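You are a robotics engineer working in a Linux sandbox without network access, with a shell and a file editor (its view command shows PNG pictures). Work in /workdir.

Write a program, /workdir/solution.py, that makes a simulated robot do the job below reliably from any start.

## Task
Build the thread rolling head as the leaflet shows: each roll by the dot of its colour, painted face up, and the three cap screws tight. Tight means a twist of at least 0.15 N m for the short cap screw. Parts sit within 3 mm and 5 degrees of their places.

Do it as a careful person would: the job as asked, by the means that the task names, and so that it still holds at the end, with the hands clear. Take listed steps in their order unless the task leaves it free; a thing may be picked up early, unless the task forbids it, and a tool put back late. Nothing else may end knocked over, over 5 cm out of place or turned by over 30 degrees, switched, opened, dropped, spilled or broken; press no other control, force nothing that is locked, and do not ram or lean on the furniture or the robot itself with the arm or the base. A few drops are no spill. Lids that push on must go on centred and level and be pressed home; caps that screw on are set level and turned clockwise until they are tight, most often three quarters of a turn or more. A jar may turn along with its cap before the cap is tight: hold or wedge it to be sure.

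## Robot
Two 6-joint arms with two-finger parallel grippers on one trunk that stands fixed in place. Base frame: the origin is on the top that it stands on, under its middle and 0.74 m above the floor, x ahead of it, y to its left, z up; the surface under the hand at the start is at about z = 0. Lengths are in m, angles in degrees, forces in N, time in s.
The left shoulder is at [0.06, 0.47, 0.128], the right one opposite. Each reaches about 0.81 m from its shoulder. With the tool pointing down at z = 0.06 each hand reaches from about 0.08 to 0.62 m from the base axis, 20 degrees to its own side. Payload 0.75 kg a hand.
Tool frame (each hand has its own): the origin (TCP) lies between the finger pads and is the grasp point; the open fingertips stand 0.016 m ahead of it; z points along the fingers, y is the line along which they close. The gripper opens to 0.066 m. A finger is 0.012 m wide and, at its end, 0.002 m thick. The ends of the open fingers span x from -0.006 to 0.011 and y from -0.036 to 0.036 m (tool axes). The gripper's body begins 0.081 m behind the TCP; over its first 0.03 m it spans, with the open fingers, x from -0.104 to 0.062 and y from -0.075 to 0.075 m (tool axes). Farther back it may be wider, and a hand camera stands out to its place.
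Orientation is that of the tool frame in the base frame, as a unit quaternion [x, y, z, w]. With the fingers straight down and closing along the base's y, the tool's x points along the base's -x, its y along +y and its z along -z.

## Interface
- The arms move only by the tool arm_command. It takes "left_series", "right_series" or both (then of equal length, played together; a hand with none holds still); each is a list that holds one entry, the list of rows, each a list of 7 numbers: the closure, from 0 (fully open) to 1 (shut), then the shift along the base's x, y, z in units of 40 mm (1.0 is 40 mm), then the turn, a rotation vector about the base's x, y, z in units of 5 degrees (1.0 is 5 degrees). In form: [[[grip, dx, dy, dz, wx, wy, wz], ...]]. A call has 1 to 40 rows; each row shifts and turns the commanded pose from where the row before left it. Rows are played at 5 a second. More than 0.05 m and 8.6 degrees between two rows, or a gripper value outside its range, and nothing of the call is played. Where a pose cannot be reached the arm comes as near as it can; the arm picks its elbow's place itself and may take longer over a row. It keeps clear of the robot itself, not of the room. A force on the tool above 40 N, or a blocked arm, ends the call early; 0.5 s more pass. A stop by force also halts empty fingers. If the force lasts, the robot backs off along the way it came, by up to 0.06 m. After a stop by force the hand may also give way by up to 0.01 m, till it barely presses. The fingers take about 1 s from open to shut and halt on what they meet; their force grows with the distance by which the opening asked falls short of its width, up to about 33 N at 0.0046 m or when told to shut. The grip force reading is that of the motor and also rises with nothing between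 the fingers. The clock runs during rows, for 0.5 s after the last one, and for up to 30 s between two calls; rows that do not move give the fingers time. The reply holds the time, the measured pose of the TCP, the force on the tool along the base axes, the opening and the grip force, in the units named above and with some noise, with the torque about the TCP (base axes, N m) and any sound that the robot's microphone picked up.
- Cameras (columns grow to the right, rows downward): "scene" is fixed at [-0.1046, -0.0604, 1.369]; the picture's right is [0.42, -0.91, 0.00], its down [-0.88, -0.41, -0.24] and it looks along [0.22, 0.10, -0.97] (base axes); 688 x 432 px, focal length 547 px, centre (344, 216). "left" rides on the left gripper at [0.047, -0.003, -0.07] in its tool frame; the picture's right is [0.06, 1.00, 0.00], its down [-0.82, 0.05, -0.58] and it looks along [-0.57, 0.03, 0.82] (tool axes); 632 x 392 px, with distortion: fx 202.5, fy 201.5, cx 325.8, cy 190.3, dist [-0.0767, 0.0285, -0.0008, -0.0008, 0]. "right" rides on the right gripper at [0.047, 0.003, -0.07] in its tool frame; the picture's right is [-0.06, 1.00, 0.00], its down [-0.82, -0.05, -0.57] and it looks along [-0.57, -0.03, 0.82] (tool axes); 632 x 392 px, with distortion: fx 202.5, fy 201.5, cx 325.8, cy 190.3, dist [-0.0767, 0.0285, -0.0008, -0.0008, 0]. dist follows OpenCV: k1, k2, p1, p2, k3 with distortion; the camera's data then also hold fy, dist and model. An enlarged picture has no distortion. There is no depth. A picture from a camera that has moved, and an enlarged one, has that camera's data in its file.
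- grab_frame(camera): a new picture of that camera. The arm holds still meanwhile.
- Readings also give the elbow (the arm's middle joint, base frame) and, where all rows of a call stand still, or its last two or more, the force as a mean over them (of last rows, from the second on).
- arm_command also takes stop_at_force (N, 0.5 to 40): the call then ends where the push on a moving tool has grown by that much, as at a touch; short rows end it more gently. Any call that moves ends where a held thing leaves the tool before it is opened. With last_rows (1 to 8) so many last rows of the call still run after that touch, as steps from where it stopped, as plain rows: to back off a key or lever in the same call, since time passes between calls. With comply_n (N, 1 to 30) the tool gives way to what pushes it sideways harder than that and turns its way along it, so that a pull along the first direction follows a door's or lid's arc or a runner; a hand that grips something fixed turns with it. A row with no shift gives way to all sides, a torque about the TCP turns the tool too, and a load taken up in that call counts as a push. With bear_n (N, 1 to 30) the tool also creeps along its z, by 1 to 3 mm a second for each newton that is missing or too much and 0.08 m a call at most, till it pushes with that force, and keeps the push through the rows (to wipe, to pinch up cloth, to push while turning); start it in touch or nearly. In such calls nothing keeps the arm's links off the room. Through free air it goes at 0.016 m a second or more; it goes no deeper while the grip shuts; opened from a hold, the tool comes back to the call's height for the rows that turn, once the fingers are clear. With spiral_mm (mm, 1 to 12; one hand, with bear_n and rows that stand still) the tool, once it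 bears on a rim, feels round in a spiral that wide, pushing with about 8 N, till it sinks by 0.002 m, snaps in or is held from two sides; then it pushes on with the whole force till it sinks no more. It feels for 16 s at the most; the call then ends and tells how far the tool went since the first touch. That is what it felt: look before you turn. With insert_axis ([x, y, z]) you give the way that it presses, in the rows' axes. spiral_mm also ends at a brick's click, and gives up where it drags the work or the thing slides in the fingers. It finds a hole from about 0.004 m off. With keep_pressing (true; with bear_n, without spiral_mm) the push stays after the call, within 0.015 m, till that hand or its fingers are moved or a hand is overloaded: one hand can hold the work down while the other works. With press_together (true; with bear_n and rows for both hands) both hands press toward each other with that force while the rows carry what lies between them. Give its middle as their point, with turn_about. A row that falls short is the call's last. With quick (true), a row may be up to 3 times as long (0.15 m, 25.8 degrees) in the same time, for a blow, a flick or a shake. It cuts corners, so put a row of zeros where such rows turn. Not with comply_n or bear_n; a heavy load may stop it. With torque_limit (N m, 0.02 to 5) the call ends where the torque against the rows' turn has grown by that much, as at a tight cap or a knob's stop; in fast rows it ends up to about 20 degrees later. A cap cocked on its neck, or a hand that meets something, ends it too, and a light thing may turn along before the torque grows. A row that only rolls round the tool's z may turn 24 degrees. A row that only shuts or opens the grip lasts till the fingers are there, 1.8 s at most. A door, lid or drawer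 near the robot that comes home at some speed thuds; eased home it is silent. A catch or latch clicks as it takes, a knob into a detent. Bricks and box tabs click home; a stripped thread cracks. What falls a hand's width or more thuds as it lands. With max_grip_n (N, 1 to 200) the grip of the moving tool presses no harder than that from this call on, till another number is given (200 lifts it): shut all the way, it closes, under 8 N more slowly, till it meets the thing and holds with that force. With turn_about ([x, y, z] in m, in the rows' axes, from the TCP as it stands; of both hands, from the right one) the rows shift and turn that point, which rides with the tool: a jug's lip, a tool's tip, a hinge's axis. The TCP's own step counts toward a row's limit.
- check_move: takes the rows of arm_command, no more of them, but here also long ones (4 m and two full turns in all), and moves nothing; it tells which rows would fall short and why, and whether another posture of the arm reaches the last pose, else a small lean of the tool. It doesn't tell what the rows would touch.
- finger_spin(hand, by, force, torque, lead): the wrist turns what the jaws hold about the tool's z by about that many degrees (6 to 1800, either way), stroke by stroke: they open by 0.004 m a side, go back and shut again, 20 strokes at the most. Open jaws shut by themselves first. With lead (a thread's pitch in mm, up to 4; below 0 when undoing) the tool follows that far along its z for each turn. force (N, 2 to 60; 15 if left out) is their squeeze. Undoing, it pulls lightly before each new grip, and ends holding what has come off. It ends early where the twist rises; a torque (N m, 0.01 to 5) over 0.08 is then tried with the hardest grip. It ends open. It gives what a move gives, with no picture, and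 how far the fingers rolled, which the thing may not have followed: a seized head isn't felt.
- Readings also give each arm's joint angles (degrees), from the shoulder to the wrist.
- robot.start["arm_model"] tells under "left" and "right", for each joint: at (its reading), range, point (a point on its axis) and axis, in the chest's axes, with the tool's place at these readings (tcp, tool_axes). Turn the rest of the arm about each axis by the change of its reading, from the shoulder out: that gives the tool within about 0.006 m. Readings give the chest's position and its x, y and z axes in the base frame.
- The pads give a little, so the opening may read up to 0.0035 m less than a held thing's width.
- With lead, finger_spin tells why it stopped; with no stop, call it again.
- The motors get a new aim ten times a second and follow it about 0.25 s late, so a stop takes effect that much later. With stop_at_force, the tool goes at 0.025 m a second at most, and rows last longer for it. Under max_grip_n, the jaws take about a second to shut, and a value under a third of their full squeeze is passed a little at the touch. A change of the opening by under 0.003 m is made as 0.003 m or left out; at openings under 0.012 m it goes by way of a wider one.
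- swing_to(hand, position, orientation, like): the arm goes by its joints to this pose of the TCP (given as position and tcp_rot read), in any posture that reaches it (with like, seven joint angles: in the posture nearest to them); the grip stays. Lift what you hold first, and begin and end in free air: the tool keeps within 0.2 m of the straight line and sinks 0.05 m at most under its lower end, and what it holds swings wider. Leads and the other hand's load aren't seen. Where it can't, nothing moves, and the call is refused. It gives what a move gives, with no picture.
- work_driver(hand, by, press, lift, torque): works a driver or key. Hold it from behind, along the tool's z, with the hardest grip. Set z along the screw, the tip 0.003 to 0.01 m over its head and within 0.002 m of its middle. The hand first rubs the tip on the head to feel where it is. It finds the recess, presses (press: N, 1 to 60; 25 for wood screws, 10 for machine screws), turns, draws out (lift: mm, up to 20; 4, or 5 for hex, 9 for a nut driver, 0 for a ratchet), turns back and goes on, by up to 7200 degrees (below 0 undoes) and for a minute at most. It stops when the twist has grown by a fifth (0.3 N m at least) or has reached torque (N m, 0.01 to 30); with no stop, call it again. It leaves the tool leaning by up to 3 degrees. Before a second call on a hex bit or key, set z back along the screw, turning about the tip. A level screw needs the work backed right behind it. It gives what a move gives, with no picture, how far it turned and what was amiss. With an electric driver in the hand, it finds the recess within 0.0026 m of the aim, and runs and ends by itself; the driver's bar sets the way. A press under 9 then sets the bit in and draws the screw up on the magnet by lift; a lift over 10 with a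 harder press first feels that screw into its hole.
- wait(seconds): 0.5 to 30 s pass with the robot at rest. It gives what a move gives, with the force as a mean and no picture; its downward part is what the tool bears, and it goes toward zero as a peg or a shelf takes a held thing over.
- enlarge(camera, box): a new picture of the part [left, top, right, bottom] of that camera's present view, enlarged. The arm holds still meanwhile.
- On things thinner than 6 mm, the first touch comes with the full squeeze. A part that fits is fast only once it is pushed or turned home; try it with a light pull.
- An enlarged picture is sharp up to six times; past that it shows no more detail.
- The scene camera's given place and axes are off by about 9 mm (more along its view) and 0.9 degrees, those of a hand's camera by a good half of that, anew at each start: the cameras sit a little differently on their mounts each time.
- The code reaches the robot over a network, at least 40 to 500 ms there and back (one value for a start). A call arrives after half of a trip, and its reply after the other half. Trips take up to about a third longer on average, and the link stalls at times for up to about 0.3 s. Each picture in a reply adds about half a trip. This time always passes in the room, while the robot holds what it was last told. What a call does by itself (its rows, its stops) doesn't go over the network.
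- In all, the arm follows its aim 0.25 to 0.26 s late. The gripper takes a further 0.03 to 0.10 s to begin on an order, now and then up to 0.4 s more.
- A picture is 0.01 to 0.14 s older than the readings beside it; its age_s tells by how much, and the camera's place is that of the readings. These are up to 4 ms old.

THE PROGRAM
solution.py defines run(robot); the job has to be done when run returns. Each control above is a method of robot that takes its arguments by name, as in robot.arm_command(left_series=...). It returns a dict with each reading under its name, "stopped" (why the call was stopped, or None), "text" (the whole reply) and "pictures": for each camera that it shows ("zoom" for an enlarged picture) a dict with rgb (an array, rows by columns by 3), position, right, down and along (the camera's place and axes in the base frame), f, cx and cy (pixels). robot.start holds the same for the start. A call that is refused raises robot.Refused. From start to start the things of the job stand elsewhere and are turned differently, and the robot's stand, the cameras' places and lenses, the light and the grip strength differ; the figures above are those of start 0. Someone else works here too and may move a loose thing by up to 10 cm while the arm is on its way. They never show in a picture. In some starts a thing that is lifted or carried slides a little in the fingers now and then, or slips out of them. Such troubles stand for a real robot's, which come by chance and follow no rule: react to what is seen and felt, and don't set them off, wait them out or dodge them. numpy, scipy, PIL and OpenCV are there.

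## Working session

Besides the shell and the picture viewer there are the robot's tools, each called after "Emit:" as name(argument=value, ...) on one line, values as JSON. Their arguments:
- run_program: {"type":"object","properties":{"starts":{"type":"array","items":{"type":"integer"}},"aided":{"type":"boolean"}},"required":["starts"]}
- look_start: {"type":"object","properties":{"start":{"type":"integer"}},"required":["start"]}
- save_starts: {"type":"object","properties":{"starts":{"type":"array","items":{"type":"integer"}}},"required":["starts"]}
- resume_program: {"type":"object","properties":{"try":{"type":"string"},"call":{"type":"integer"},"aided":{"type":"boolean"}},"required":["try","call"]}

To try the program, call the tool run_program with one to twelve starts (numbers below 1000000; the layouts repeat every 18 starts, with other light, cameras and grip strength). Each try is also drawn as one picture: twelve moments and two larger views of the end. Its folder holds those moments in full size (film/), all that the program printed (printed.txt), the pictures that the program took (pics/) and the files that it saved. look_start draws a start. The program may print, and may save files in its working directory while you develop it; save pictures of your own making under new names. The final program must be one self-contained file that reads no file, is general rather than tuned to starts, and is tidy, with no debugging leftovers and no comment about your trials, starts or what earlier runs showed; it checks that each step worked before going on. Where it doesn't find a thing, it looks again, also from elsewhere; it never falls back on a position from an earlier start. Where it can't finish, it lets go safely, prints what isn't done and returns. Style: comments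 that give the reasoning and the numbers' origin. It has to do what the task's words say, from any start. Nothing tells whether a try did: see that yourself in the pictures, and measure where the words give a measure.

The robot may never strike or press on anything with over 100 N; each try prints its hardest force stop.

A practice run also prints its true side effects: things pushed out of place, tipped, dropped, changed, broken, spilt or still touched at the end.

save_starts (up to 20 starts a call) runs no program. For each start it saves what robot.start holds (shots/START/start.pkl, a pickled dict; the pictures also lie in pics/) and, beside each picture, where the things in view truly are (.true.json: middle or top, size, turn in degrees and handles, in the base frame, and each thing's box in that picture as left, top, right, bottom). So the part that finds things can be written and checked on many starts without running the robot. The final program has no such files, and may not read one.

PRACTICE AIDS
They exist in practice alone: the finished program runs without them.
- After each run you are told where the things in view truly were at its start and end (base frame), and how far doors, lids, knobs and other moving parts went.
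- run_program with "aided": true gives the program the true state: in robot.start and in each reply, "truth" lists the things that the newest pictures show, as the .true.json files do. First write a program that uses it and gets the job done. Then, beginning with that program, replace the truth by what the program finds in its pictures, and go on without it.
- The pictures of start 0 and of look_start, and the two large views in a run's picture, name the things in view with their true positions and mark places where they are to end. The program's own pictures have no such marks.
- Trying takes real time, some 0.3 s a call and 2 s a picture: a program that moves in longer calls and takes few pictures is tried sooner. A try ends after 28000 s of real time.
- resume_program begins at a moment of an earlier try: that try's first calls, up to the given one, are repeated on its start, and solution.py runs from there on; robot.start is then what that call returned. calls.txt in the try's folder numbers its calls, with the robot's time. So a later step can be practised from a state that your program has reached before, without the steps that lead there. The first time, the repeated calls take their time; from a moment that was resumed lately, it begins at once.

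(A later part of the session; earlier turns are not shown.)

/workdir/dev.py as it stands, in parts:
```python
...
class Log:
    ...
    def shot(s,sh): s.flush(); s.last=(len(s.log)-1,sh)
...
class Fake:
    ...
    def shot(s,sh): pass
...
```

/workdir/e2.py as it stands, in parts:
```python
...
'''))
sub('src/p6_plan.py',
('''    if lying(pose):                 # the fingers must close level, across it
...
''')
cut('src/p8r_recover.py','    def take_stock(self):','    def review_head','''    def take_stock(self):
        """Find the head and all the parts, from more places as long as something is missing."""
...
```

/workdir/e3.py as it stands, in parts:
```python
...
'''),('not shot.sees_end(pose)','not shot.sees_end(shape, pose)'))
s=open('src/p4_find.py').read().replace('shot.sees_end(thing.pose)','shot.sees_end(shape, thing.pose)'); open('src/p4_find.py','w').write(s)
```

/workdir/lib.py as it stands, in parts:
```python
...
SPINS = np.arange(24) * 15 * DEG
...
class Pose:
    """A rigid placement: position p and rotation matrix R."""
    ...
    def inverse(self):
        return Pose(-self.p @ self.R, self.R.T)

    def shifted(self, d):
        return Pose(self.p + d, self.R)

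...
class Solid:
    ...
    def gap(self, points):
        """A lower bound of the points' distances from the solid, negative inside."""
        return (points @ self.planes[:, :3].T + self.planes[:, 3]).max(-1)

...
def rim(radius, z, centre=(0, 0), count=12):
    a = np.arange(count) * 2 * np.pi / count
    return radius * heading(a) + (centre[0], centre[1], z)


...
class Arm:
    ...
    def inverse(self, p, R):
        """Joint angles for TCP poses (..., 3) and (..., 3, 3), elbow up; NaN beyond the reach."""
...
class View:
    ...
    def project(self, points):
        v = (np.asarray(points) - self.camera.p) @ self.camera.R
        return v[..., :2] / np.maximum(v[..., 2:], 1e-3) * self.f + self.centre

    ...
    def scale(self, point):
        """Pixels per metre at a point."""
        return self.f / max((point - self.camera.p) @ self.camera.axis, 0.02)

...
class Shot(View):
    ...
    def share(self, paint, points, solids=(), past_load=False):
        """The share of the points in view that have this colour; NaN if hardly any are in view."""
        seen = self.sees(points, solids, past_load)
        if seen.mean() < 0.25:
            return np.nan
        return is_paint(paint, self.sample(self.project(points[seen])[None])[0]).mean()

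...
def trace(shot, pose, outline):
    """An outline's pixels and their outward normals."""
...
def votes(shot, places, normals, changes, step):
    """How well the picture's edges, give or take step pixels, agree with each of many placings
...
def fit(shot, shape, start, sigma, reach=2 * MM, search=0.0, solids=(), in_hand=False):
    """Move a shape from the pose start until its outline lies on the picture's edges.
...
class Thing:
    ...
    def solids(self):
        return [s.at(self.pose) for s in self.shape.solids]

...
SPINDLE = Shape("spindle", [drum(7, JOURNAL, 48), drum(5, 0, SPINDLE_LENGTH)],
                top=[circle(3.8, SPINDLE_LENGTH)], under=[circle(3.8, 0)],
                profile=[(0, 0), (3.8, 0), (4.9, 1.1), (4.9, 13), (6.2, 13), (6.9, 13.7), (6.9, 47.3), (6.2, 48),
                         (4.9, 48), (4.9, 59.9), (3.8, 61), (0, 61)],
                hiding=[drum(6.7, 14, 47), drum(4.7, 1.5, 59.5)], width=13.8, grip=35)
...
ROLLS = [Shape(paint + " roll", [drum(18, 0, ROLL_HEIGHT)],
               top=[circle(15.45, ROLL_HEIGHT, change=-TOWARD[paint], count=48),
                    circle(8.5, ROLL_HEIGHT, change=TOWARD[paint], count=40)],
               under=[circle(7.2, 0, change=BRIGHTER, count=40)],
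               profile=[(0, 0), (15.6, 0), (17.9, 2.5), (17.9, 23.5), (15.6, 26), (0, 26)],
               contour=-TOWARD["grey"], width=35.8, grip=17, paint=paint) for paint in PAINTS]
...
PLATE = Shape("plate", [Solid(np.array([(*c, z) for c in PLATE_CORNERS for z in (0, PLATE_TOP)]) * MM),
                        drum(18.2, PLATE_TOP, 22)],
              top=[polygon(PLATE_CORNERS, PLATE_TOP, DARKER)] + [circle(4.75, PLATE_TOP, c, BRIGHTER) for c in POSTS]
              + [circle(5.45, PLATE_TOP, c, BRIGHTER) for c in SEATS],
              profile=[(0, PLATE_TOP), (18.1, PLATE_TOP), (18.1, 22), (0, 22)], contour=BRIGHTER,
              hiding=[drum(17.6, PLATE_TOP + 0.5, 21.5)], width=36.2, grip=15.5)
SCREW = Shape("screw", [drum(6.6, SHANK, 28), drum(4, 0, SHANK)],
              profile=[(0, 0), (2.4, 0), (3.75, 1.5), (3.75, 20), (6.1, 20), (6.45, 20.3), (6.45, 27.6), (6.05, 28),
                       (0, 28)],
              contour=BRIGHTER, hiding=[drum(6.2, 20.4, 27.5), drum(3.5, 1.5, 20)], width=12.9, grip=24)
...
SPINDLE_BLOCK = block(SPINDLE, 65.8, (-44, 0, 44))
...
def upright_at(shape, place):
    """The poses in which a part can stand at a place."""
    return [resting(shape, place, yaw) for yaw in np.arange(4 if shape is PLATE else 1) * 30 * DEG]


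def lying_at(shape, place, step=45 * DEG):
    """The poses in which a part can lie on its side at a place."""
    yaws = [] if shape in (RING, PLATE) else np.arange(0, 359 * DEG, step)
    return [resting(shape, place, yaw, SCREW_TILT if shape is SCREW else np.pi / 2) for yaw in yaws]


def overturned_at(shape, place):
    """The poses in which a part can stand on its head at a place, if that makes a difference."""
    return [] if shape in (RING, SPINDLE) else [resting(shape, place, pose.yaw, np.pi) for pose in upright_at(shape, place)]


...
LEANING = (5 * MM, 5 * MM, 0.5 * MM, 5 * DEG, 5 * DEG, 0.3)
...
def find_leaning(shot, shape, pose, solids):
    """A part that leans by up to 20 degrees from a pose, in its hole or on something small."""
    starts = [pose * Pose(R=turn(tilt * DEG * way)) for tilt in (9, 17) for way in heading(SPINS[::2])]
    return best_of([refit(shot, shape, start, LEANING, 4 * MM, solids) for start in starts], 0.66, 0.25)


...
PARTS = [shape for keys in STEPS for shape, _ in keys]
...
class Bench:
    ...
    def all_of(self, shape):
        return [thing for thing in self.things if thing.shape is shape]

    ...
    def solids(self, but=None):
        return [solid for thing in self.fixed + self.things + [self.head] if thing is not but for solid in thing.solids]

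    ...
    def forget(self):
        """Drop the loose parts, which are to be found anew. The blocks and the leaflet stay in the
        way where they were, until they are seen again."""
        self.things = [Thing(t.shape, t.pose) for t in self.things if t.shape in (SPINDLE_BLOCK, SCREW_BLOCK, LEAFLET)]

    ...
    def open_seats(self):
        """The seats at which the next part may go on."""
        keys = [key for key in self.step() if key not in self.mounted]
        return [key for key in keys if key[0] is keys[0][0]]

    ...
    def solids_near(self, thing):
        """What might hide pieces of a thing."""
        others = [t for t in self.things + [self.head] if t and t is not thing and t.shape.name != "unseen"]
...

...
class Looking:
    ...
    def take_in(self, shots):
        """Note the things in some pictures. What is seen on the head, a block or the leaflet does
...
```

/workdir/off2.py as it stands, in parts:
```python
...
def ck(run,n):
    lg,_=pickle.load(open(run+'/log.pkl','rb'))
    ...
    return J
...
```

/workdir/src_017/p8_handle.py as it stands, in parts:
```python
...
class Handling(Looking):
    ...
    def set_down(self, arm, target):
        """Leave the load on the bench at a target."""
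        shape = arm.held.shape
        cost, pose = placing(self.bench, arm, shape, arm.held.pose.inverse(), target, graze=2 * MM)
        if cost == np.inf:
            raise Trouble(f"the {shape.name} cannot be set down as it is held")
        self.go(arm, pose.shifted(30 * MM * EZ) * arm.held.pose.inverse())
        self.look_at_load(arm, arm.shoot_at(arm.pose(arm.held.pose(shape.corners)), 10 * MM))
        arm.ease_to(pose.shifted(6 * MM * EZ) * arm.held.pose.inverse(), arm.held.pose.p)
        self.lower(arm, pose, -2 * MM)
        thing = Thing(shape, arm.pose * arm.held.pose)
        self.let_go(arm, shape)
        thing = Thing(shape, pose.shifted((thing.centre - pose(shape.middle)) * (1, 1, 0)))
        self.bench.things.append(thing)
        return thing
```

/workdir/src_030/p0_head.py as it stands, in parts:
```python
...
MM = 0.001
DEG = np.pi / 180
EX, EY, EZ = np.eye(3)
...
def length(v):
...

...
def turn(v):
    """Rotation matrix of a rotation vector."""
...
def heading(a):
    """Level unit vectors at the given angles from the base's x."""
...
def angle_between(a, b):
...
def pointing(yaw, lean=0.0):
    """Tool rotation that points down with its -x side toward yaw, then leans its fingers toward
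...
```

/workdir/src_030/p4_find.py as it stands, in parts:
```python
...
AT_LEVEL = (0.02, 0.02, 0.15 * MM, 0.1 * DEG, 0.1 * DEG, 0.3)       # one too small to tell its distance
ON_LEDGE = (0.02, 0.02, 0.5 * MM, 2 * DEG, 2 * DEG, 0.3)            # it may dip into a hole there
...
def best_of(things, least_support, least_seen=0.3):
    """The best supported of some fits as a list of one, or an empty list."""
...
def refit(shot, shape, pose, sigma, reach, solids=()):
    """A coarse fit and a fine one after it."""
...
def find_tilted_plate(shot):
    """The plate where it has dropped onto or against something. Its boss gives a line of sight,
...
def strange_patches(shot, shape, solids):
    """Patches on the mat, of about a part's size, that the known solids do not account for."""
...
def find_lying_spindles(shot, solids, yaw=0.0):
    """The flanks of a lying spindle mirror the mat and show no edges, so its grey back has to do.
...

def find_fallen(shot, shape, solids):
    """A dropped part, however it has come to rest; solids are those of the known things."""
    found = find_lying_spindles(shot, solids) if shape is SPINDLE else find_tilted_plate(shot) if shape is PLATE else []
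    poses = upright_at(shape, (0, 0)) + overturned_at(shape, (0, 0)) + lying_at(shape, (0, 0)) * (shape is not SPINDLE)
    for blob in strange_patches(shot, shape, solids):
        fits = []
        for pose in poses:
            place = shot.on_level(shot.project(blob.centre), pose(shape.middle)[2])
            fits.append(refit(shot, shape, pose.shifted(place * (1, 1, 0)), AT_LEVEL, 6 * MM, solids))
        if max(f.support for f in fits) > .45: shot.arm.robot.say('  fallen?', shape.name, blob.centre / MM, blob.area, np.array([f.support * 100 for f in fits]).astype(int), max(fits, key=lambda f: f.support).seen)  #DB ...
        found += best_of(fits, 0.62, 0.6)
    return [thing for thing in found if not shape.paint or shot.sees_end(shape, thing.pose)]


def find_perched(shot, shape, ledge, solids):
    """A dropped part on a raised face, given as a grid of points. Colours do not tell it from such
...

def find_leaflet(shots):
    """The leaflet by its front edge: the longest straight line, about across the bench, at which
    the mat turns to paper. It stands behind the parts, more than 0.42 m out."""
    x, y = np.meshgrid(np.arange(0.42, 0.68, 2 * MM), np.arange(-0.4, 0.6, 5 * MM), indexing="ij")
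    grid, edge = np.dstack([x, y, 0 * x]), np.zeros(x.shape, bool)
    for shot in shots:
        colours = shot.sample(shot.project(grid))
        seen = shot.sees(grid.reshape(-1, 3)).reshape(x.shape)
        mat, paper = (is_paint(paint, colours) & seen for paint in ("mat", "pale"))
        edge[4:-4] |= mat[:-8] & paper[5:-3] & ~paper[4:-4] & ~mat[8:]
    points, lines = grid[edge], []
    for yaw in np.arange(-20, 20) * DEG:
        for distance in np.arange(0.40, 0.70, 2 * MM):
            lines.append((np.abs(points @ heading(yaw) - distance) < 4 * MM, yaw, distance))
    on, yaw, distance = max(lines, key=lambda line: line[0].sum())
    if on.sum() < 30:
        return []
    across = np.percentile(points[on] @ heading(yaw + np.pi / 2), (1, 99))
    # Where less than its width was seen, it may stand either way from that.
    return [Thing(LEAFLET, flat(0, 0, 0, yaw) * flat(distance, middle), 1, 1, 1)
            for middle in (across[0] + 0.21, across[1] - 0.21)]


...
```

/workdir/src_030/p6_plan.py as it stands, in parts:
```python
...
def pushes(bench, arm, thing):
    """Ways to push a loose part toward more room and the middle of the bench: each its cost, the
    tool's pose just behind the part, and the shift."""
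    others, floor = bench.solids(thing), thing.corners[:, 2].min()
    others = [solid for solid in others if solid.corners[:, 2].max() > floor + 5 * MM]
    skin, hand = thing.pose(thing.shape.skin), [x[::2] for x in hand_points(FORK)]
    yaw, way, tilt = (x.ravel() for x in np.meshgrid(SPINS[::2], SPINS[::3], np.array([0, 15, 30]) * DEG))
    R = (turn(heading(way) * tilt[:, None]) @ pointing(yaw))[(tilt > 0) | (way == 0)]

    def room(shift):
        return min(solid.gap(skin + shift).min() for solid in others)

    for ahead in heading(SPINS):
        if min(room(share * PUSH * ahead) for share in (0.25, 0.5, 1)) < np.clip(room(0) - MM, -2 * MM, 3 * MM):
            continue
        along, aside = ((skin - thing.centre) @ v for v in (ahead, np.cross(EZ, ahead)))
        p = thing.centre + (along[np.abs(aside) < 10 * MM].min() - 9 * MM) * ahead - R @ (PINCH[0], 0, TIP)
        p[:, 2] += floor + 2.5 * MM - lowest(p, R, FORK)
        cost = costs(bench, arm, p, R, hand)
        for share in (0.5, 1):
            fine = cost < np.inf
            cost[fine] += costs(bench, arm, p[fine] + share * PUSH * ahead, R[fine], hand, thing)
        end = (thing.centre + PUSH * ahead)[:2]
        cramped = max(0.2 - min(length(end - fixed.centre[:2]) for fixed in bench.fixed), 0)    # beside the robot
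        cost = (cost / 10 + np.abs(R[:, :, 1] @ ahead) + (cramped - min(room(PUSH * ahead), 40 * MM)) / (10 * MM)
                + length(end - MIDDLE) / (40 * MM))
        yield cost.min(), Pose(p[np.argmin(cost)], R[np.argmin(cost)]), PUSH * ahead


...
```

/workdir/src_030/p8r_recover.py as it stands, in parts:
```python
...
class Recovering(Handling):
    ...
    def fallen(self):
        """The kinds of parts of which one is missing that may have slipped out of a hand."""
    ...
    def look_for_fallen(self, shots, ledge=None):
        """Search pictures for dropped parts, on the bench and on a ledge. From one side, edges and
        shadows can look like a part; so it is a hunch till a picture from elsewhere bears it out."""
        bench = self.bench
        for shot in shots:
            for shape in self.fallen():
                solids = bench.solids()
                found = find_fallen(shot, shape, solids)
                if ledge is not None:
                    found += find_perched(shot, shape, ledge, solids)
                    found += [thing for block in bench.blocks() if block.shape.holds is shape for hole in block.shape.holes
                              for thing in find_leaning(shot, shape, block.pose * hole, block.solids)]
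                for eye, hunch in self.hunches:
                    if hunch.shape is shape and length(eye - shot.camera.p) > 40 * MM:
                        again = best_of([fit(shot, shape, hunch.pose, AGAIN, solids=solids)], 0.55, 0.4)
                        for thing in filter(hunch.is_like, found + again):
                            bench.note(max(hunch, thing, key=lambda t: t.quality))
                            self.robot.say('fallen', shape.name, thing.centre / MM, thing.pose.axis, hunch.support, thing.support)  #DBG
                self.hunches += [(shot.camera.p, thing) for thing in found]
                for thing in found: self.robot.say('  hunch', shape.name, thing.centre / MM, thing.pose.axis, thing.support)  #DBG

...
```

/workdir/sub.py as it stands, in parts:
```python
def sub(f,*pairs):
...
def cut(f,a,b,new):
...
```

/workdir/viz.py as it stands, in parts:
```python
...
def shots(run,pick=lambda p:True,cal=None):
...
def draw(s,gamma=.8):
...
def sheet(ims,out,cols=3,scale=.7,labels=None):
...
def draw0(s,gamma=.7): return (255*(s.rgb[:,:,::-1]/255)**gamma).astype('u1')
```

```bash
cd /workdir; cat sub.py; python3 - <<'E'
from sub import sub
sub('src/p6_plan.py','np.array([0, 15, 30]) * DEG))\n    R = (turn(heading(way) * tilt[:, None]) @ pointing(yaw))[(tilt > 0) | (way == 0)]','np.array([0, 15, 30, 45]) * DEG))\n    R = (turn(heading(way) * tilt[:, None]) @ pointing(yaw))[(tilt > 0) | (way == 0)]')
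sub('src/p6_plan.py','''        cramped = max(0.2 - min(length(end - fixed.centre[:2]) for fixed in bench.fixed), 0)    # beside the robot
''','''        # Beside the robot or the head, which are tall, the hand has little room.
        cramped = max([0, 0.12 - length(end - bench.head.centre[:2])] + [0.2 - length(end - t.centre[:2]) for t in bench.fixed])
''')
E
./build.sh m_job.py; cat > t13.py <<'E'
from t11 import *
for run,n in (('runs/030_start200',820),('runs/030_start203',667),('runs/030_start203',719),('runs/030_start203',771),('runs/030_start201',430)):
    J=ck(run,n); b=J.bench; print(run,n)
    if '201' in run: b.things=[t for t in b.things if t.support>.57 or t.shape not in PARTS]
    t=[t for t in b.things if t.shape is b.open_seats()[0][0]][0]; t0=time.time()
    for a in J.arms: print('  ',a.name,[(round(float(c),1),np.round(s/MM)[:2].tolist(),int(angle_between(p.axis,-EZ)/DEG)) for c,p,s in pushes(b,a,t) if c<np.inf],time.time()-t0)
E
python3 t13.py; grep -n "def pointing" -A8 src/p0_head.py; grep -n "class Solid" -A62 src/p0_head.py
```

```text
def sub(f,*pairs):
    s=open(f).read()
    for a,b in pairs:
        assert s.count(a)==1,(f,a,s.count(a)); s=s.replace(a,b)
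    open(f,'w').write(s)
def cut(f,a,b,new):
    s=open(f).read(); i=s.index(a); j=s.index(b,i) if b else len(s); open(f,'w').write(s[:i]+new+s[j:])
runs/030_start200 820
   left [] 1.666712760925293
   right [] 1.8703229427337646
runs/030_start203 667
   left [(5.2, [0.0, 45.0], 14)] 0.7586514949798584
   right [] 0.8998441696166992
runs/030_start203 719
   left [(3.7, [0.0, 45.0], 0), (3.3, [-12.0, 43.0], 14), (2.3, [-22.0, 39.0], 14), (2.3, [-12.0, -43.0], 14)] 0.8862545490264893
   right [] 0.9869730472564697
runs/030_start203 771
   left [(4.8, [0.0, 45.0], 14)] 0.9839026927947998
   right [] 1.1198184490203857
runs/030_start201 430
   left [(1.9, [39.0, 22.0], 29), (3.4, [32.0, 32.0], 29), (3.4, [-32.0, -32.0], 29), (2.5, [-23.0, -39.0], 29)] 1.6568164825439453
   right [(1.9, [39.0, 22.0], 29), (3.4, [32.0, 32.0], 29)] 1.881525993347168
106:def pointing(yaw, lean=0.0):
107-    """Tool rotation that points down with its -x side toward yaw, then leans its fingers toward
108-    that side by lean."""
109-    return about(EZ, yaw) @ about(EY, np.pi - np.asarray(lean))
110-
111-
112-class Solid:
113-    """A convex body, given by its corners; used for what hides what and what would touch what."""
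114-
112:class Solid:
113-    """A convex body, given by its corners; used for what hides what and what would touch what."""
114-
115-    def __init__(self, corners, planes=None):
116-        self.corners = np.asarray(corners, float)
117-        if planes is None:
118-            planes = np.unique(ConvexHull(self.corners).equations.round(7), axis=0)
119-        self.planes = planes
120-
121-    def at(self, pose):
122-        normals = self.planes[:, :3] @ pose.R.T
123-        return Solid(pose(self.corners), np.c_[normals, self.planes[:, 3] - normals @ pose.p])
124-
125-    def gap(self, points):
126-        """A lower bound of the points' distances from the solid, negative inside."""
127-        return (points @ self.planes[:, :3].T + self.planes[:, 3]).max(-1)
128-
129-    def hides(self, eye, points, grow=0.0):
130-        """Which of the lines of sight from eye to the points pass through the solid."""
131-        outside = self.planes[:, :3] @ eye + self.planes[:, 3] - grow
132-        rate = (points - eye) @ self.planes[:, :3].T
133-        t = -outside / np.where(np.abs(rate) < 1e-12, 1e-12, rate)
134-        enter = np.where(rate < 0, t, 0).max(-1)
135-        leave = np.where(rate >= 0, t, 1).min(-1)
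136-        return enter < np.minimum(leave, 1 - (1.5 * MM + 3 * grow) / length(points - eye))
137-
138-    def with_shadow(self):
139-        """The solid with all that lies under it."""
140-        return Solid(np.vstack([self.corners, self.corners * (1, 1, 0) - 0.05 * EZ]))
141-
142-    def skin(self, spacing=6 * MM):
143-        """Points all over the surface, about that far apart."""
144-        points = []
145-        for a, b, c in self.corners[ConvexHull(self.corners).simplices]:
146-            n = int(max(length(a - b), length(b - c), length(c - a)) / spacing * 1.5) + 1
147-            u, v = np.mgrid[:n + 1, :n + 1].reshape(2, -1) / n
148-            points.append((a + np.outer(u, b - a) + np.outer(v, c - a))[u + v <= 1 + 1e-9])
149-        points = np.vstack(points)
150-        return points[np.unique(np.round(points / spacing), axis=0, return_index=True)[1]]
151-
152-
153-def rim(radius, z, centre=(0, 0), count=12):
154-    a = np.arange(count) * 2 * np.pi / count
155-    return radius * heading(a) + (centre[0], centre[1], z)
156-
157-
158-def drum(radius, z0, z1, centre=(0, 0), count=16):
159-    """An upright cylinder, in mm."""
160-    return Solid(np.vstack([rim(radius, z, centre, count) for z in (z0, z1)]) * MM)
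161-
162-
163-def brick(xs, ys, zs):
164-    """A box between pairs of coordinates, in mm."""
165-    return Solid(np.array([(x, y, z) for x in xs for y in ys for z in zs]) * MM)Traceback (most recent call last):
  File "<stdin>", line 2, in <module>
  File "/workdir/sub.py", line 3, in sub
    for a,b in pairs:
        ^^^
ValueError: too many values to unpack (expected 2)
```

```bash
cd /workdir; python3 - <<'E'
from sub import sub
sub('src/p6_plan.py',('np.array([0, 15, 30]) * DEG))\n    R = (turn(heading(way) * tilt[:, None]) @ pointing(yaw))[(tilt > 0) | (way == 0)]','np.array([0, 15, 30, 45]) * DEG))\n    R = (turn(heading(way) * tilt[:, None]) @ pointing(yaw))[(tilt > 0) | (way == 0)]'),
('''        cramped = max(0.2 - min(length(end - fixed.centre[:2]) for fixed in bench.fixed), 0)    # beside the robot
''','''        # Beside the robot or the head, which are tall, the hand has little room.
        cramped = max([0, 0.12 - length(end - bench.head.centre[:2])] + [0.2 - length(end - t.centre[:2]) for t in bench.fixed])
'''))
E
./build.sh m_job.py; python3 t13.py
```

```text
runs/030_start200 820
   left [] 2.068972110748291
   right [] 2.371291399002075
runs/030_start203 667
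   left [(5.2, [0.0, 45.0], 14)] 1.0746257305145264
   right [] 1.251577377319336
runs/030_start203 719
   left [(3.7, [0.0, 45.0], 0), (3.3, [-12.0, 43.0], 14), (2.3, [-22.0, 39.0], 14), (6.5, [-12.0, -43.0], 14)] 1.2550058364868164
   right [] 1.396172046661377
runs/030_start203 771
   left [(4.8, [0.0, 45.0], 14)] 1.1335217952728271
   right [] 1.305429458618164
runs/030_start201 430
   left [(4.8, [39.0, 22.0], 29), (7.2, [32.0, 32.0], 29), (7.4, [-32.0, -32.0], 29), (5.5, [-23.0, -39.0], 29)] 2.0188682079315186
   right [(4.8, [39.0, 22.0], 29), (7.3, [32.0, 32.0], 29)] 2.3519527912139893
```

```bash
cd /workdir; python3 - <<'E'
from sub import sub, cut
sub('src/p6_plan.py',('np.array([0, 15, 30, 45]) * DEG))','np.array([0, 15, 30]) * DEG))'))
cut('src/p4_find.py','def find_fallen','def find_leaflet','''def find_resting(shot, shape, places, sigma, solids):
    """A dropped part on one of many places of a level face: each way of resting is tried at each."""
    middle, fits = places.mean(0), []
    for pose in upright_at(shape, (0, 0)) + overturned_at(shape, (0, 0)) + lying_at(shape, (0, 0), 10 * DEG):
        outline = shape.outline(pose.shifted(middle).inverse()(shot.camera.p))
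        _, normals = trace(shot, pose.shifted(middle), outline)
        pixels = shot.project(pose(outline[:, 0]) + places[:, None])
        scores = votes(shot, pixels, normals, outline[:, 3], max(1.5, 1.5 * MM * shot.scale(middle)))
        for k in np.argsort(-scores)[:3]:
            if min(solid.gap(pose(shape.skin) + places[k]).min() for solid in solids) > -2.5 * MM:
                fits.append((scores[k], pose.shifted(places[k])))
                break
    fits = [refit(shot, shape, pose, sigma, 3 * MM, solids) for _, pose in sorted(fits, key=lambda fit: -fit[0])[:KEEP]]
    if fits: f = max(fits, key=lambda f: f.support * (f.seen > .5)); f.support > .45 and shot.arm.robot.say('  resting?', shape.name, f.support, f.seen, f.centre / MM, f.pose.axis)  #DBG
    return best_of(fits, 0.62, 0.5)


KEEP = 99


def find_fallen(shot, shape, solids):
    """A dropped part on the bench, however it has come to rest; solids are those of the known things."""
    found = find_lying_spindles(shot, solids) if shape is SPINDLE else find_tilted_plate(shot) if shape is PLATE else []
    around = np.mgrid[-18:19:3, -18:19:3, :1].reshape(3, -1).T * MM
    for blob in strange_patches(shot, shape, solids):
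        near = [solid for solid in solids if solid.gap(blob.centre[None])[0] < 0.12] or solids
        found += find_resting(shot, shape, blob.centre * (1, 1, 0) + around, AT_LEVEL, near)
    return found


''')
sub('src/p8r_recover.py',('found += find_perched(shot, shape, ledge, solids)','found += find_resting(shot, shape, ledge, ON_LEDGE, solids)'))
E
./build.sh m_job.py; cat > t14.py <<'E'
from viz import *; from t11 import ck
import sys,time,lib
def go(run,n,b,word,verbose=True):
    J=ck(run,n); J.hunches=[]; J.followed=[]; J.mirages=[]
    lg,notes,A,S=shots(run,lambda p:n<p['i']<b and p['tag'] in('survey','ledge','hunch'))
    T=[t for l in lg[n+4:b] for t in l[2].get('truth') or [] if word in t['name'] and 'block' not in t['name']]
    T={(tuple(t['centre']),t['tilt'],t['yaw']) for t in T}
    for a in A.values(): a.robot.say=lambda *a:None
    J.robot.say=lambda *a:None
    for a in J.arms: a.held=None
    J.bench.forget(); J.take_in(S[:18]); F=J.fallen(); print(run,n,[s.name for s in F],T); t0=time.time()
    for s in S:
        for shape in F:
            for f in find_fallen(s,shape,J.bench.solids()):
                d=min(length(f.centre-t[0]) for t in T)
                print('   ',s.p['i'],'TRUE ' if d<.015 else 'false',np.round(f.centre/MM),np.round(f.pose.axis,2),round(f.support,2),round(f.seen,2))
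    print('  time',(time.time()-t0)/len(S),len(S))
if __name__=='__main__':
    lib.KEEP=int(sys.argv[1])
    go('runs/030_start210',247,300,'red'); go('runs/030_start211',279,330,'red'); go('runs/030_start206',285,321,'red'); go('runs/030_start205',283,350,'red')
E
python3 t14.py 8
```

```text
runs/030_start210 247 ['red roll'] {((0.203, 0.019, 0.018), 90, 126.0)}
    257 TRUE  [197.  21.  18.] [-0.81 -0.58 -0.  ] 0.82 0.67
    258 TRUE  [197.  20.  18.] [-0.8 -0.6 -0. ] 0.72 0.58
    261 TRUE  [197.  21.  18.] [0.81 0.59 0.  ] 0.86 1.0
    262 TRUE  [197.  21.  18.] [0.81 0.59 0.  ] 0.86 1.0
    290 TRUE  [197.  21.  18.] [0.81 0.59 0.  ] 0.91 1.0
  time 0.18186713116509573 28
runs/030_start211 279 ['red roll'] {((0.233, 0.012, 0.018), 90, 172.0)}
    308 TRUE  [241.  14.  18.] [-0.13 -0.99  0.  ] 0.77 1.0
    309 TRUE  [241.  14.  18.] [-0.13 -0.99  0.  ] 0.75 1.0
    313 TRUE  [243.  13.  18.] [-0.13 -0.99 -0.  ] 0.78 0.8
  time 0.20813861599674932 27
runs/030_start206 285 ['red roll'] {((0.232, -0.057, 0.018), 90, 168.0)}
    299 TRUE  [234. -58.  18.] [-0.19 -0.98 -0.  ] 0.77 0.88
    309 TRUE  [234. -59.  18.] [ 0.22  0.98 -0.  ] 0.7 1.0
    310 TRUE  [234. -59.  18.] [ 0.22  0.98 -0.  ] 0.76 1.0
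    313 TRUE  [234. -59.  18.] [-0.21 -0.98  0.  ] 0.94 1.0
    314 TRUE  [234. -59.  18.] [ 0.22  0.97 -0.  ] 0.73 1.0
  time 0.1785769820213318 20
runs/030_start205 283 [] {((0.272, 0.269, 0.019), 23, 154.0)}
  time 1.0899135044642857e-07 35
```

```bash
cd /workdir; python3 - <<'E'
from sub import sub, cut
sub('src/p4_find.py',('[:KEEP]]','[:12]]'),('KEEP = 99\n\n\n',''),
('''    """A part that leans by up to 20 degrees from a pose, in its hole or on something small."""
    starts = [pose * Pose(R=turn(tilt * DEG * way)) for tilt in (9, 17) for way in heading(SPINS[::2])]
    return best_of([refit(shot, shape, start, LEANING, 4 * MM, solids) for start in starts], 0.66, 0.25)
''','''    """A part that leans by up to 30 degrees from a pose, in a hole or on something low: it is
    tipped over the rim of its foot."""
    starts = [pose * Pose(R=turn(tilt * DEG * way)) for tilt in (9, 17, 25) for way in heading(SPINS[::2])]
    starts = [start.shifted(((pose(shape.corners) - 0)[:, 2].min() - start(shape.corners)[:, 2].min()) * EZ) for start in starts]
    return best_of([refit(shot, shape, start, LEANING, 4 * MM, solids) for start in starts], 0.66, 0.25)
'''.replace('(pose(shape.corners) - 0)','pose(shape.corners)')))
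E
./build.sh m_job.py; cat t10.py | head -30; cat > t15.py <<'E'
from viz import *; from t11 import ck
import lib,time
J=ck('runs/030_start205',280); th=J.bench.all_of(ROLLS[0])[0]
lg,notes,A,S=shots('runs/030_start205',lambda p:p['i']==283); s=S[0]
for z in (.5,3):
    lib.LEANING=(5*MM,5*MM,z*MM,5*DEG,5*DEG,.3)
    print([(f.support,f.centre/MM,angle_between(f.pose.axis,EZ)/DEG) for f in find_leaning(s,th.shape,th.pose,J.bench.solids_near(th))])
ims=[draw(s)]
J=ck('runs/030_start203',959); blk=J.bench.all_of(SPINDLE_BLOCK)[0]
lg,notes,A,S=shots('runs/030_start203',lambda p:916<p['i']<990); lib.LEANING=(5*MM,5*MM,.5*MM,5*DEG,5*DEG,.3)
for s in S:
    for h in blk.shape.holes:
        for f in find_leaning(s,SCREW,blk.pose*h,blk.solids): print(s.p['i'],s.p['tag'],round(f.support,2),round(f.seen,2),np.round(f.centre/MM),np.round(f.pose.axis,2),len(f.proof))
cv2.imwrite('v/a.png',draw0(shots('runs/030_start205',lambda p:p['i']==283)[3][0]))
E
python3 t15.py
```

```text
from nl import *; from off2 import ck
run='runs/029_start103'
blockpose=flat(.433,.215,0,-112*DEG)
ims=[]
J=ck('runs/028_start75',83 if 0 else int(sorted(__import__('glob').glob('runs/028_start75/ck_*'),key=len)[0].split('_')[-1][:-4]))
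P,T=pics(run); calls=[100,245,390,579,718,869]
print([c for c in P if c+1 in (580,719,870,1009,1154)])
for c in [61]+calls:
    s=shot(run,c)
    # place the block by the spindle's hole as seen: shift so that the picture's middle is the spindle
    centre=s.on_level(s.size/2,.0355); start=Pose((centre[0],centre[1],.005))
    if c==61: f=fit(s,SPINDLE,start,(.02,.02,.02,.05,.05,.1),3*MM,10*MM); print(f.support,f.pose.p/MM,f.pose.axis)
    blk=Thing(SPINDLE_BLOCK,flat(*(start.p+.044*heading(-112*DEG))[:2],0,-112*DEG))
    th=Thing(SPINDLE,start); s.arm.shoot_at=lambda *a:s
    J.bench.things=[blk,th]; J.mirages=[]
    try: r=J.look_at(s.arm,th); print(c,'ok',r.support,angle_between(r.pose.axis,EZ)/DEG)
    except Trouble as e: print(c,e)
    s.fits=s.fits[-1:]; ims.append(draw(s))
sheet(ims[:6],'v/a.png',3,.62)
# route
run='runs/029_start111'; s=shot(run,477,'right',.0115); a=J.right
a.offset=np.zeros(6); a.base=Pose(); a.q=s.q; a.opening=.0115
a.held=Thing(SCREW,a.pose.inverse()*Pose((.09,.025,.108)))
print(a.pose.p,a.pose.axis,a.q/DEG)
J.bench.things=[]; J.bench.head=Thing(J.bench.head.shape,flat(.186,.166))
for d in (0,3,6,9):
    a.q=a.solve(s.tool.p-d*MM*EX,s.tool.R)
    print(d,J.bench.room(a.pose.p[None],a.pose.R[None],hand_points(a.opening,a.held))/MM,len(route(J.bench,a,Pose((.28,-.49,.27),pointing(0)))))
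[(np.float64(0.81435016183264), array([271.42140319, 269.37779344,  18.62805195]), np.float64(20.48971010595264))]
[(np.float64(0.845821042069188), array([271.39848039, 269.74786789,  20.00657753]), np.float64(22.547826755359814))]
927 survey 1.0 0.65 [321. 194.  20.] [-0.46  0.1   0.88] 35
927 survey 1.0 0.67 [311. 107.  20.] [-0.22  0.2   0.95] 35
928 survey 1.0 0.65 [321. 194.  20.] [-0.46  0.07  0.89] 35
928 survey 1.0 0.65 [313. 106.  20.] [-0.4   0.26  0.88] 35
931 survey 1.0 0.67 [316. 191.  20.] [-0.23  0.4   0.89] 35
932 survey 1.0 0.67 [316. 191.  20.] [-0.22  0.39  0.9 ] 35
941 survey 0.91 0.66 [309. 104.  20.] [ 0.08 -0.5   0.86] 30
942 survey 0.86 0.56 [313. 149.  20.] [-0.32  0.29  0.9 ] 36
942 survey 0.91 0.66 [309. 104.  20.] [ 0.05 -0.52  0.85] 30
945 survey 0.76 0.59 [315. 147.  20.] [-0.45 -0.26  0.85] 25
945 survey 0.89 0.32 [308. 105.  20.] [ 0.01 -0.44  0.9 ] 16
946 survey 0.9 0.58 [312. 150.  20.] [-0.3   0.31  0.9 ] 36
946 survey 0.79 0.37 [309. 105.  20.] [-0.15 -0.43  0.89] 15
959 ledge 0.74 0.62 [311. 103.  20.] [-0.48 -0.23  0.85] 23
969 survey 1.0 0.65 [318. 196.  20.] [-0.2  -0.13  0.97] 35
969 survey 1.0 0.67 [312. 106.  20.] [-0.36  0.29  0.89] 35
970 survey 1.0 0.65 [320. 194.  20.] [-0.46  0.08  0.89] 35
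970 survey 1.0 0.65 [313. 106.  20.] [-0.39  0.27  0.88] 35
973 survey 1.0 0.67 [318. 195.  20.] [-0.45 -0.    0.89] 35
974 survey 1.0 0.67 [316. 191.  20.] [-0.2   0.38  0.9 ] 35
974 survey 1.0 0.25 [311. 151.  20.] [-0.24  0.38  0.89] 12
983 survey 0.8 0.67 [308. 104.  20.] [ 0.09 -0.5   0.86] 28
984 survey 0.86 0.62 [317. 146.  20.] [-0.41 -0.29  0.86] 32
984 survey 0.97 0.65 [312. 103.  20.] [-0.27 -0.46  0.84] 30
987 survey 0.82 0.4 [313. 148.  20.] [-0.18 -0.4   0.9 ] 18
987 survey 0.92 0.26 [310. 103.  20.] [-0.27 -0.37  0.89] 12
988 survey 0.85 0.49 [312. 151.  20.] [-0.3   0.1   0.95] 28
988 survey 0.79 0.25 [309. 103.  20.] [-0.12 -0.25  0.96] 11
```

View /workdir/v/a.png

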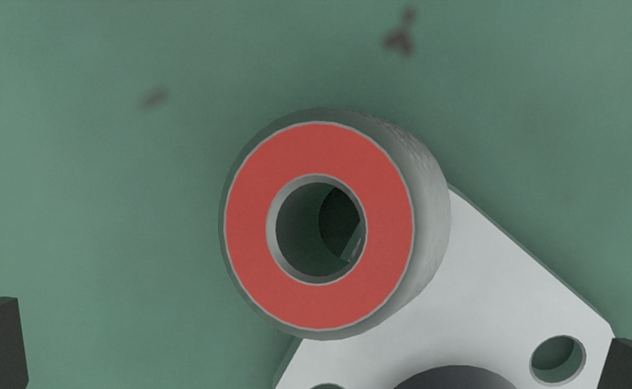

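```bash
cd /workdir; cat > t15.py <<'E'
from viz import *; from t11 import ck
import lib,time
J=ck('runs/030_start203',959); blk=J.bench.all_of(SPINDLE_BLOCK)[0]
lg,notes,A,S=shots('runs/030_start203',lambda p:916<p['i']<1090 and (p['tag']!='survey' or p['i']<947)); ims=[]
for s in S:
    for h in blk.shape.holes:
        for f in find_leaning(s,SCREW,blk.pose*h,blk.solids): 
            print(s.p['i'],s.p['tag'],round(f.support,2),round(f.seen,2),np.round(f.centre/MM),np.round(f.pose.axis,2),len(f.proof),s.share('black',f.pose(rim(5*MM,28*MM))))
    if s.p['i'] in(927,931,942,959):
        c=s.project(blk.centre).astype(int); im=draw0(s); M=np.float32([[3,0,316-3*c[0]],[0,3,196-3*c[1]]]); ims.append(cv2.warpAffine(im,M,(632,392)))
sheet(ims,'v/a.png',2,.7)
E
python3 t15.py
```

```text
927 survey 1.0 0.65 [321. 194.  20.] [-0.46  0.1   0.88] 35 0.16666666666666666
927 survey 1.0 0.67 [311. 107.  20.] [-0.22  0.2   0.95] 35 0.5
928 survey 1.0 0.65 [321. 194.  20.] [-0.46  0.07  0.89] 35 0.16666666666666666
928 survey 1.0 0.65 [313. 106.  20.] [-0.4   0.26  0.88] 35 0.3333333333333333
931 survey 1.0 0.67 [316. 191.  20.] [-0.23  0.4   0.89] 35 0.16666666666666666
932 survey 1.0 0.67 [316. 191.  20.] [-0.22  0.39  0.9 ] 35 0.16666666666666666
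941 survey 0.91 0.66 [309. 104.  20.] [ 0.08 -0.5   0.86] 30 0.5833333333333334
942 survey 0.86 0.56 [313. 149.  20.] [-0.32  0.29  0.9 ] 36 0.5
942 survey 0.91 0.66 [309. 104.  20.] [ 0.05 -0.52  0.85] 30 0.4166666666666667
945 survey 0.76 0.59 [315. 147.  20.] [-0.45 -0.26  0.85] 25 0.8333333333333334
945 survey 0.89 0.32 [308. 105.  20.] [ 0.01 -0.44  0.9 ] 16 0.6
946 survey 0.9 0.58 [312. 150.  20.] [-0.3   0.31  0.9 ] 36 0.4166666666666667
946 survey 0.79 0.37 [309. 105.  20.] [-0.15 -0.43  0.89] 15 0.6666666666666666
959 ledge 0.74 0.62 [311. 103.  20.] [-0.48 -0.23  0.85] 23 0.5
1001 ledge 0.84 0.62 [311. 104.  20.] [-0.48 -0.22  0.85] 26 0.5833333333333334
1043 ledge 0.77 0.62 [311. 104.  20.] [-0.49 -0.22  0.84] 24 0.5833333333333334
1085 ledge 0.84 0.62 [312. 104.  19.] [-0.51 -0.24  0.83] 26 0.5
```

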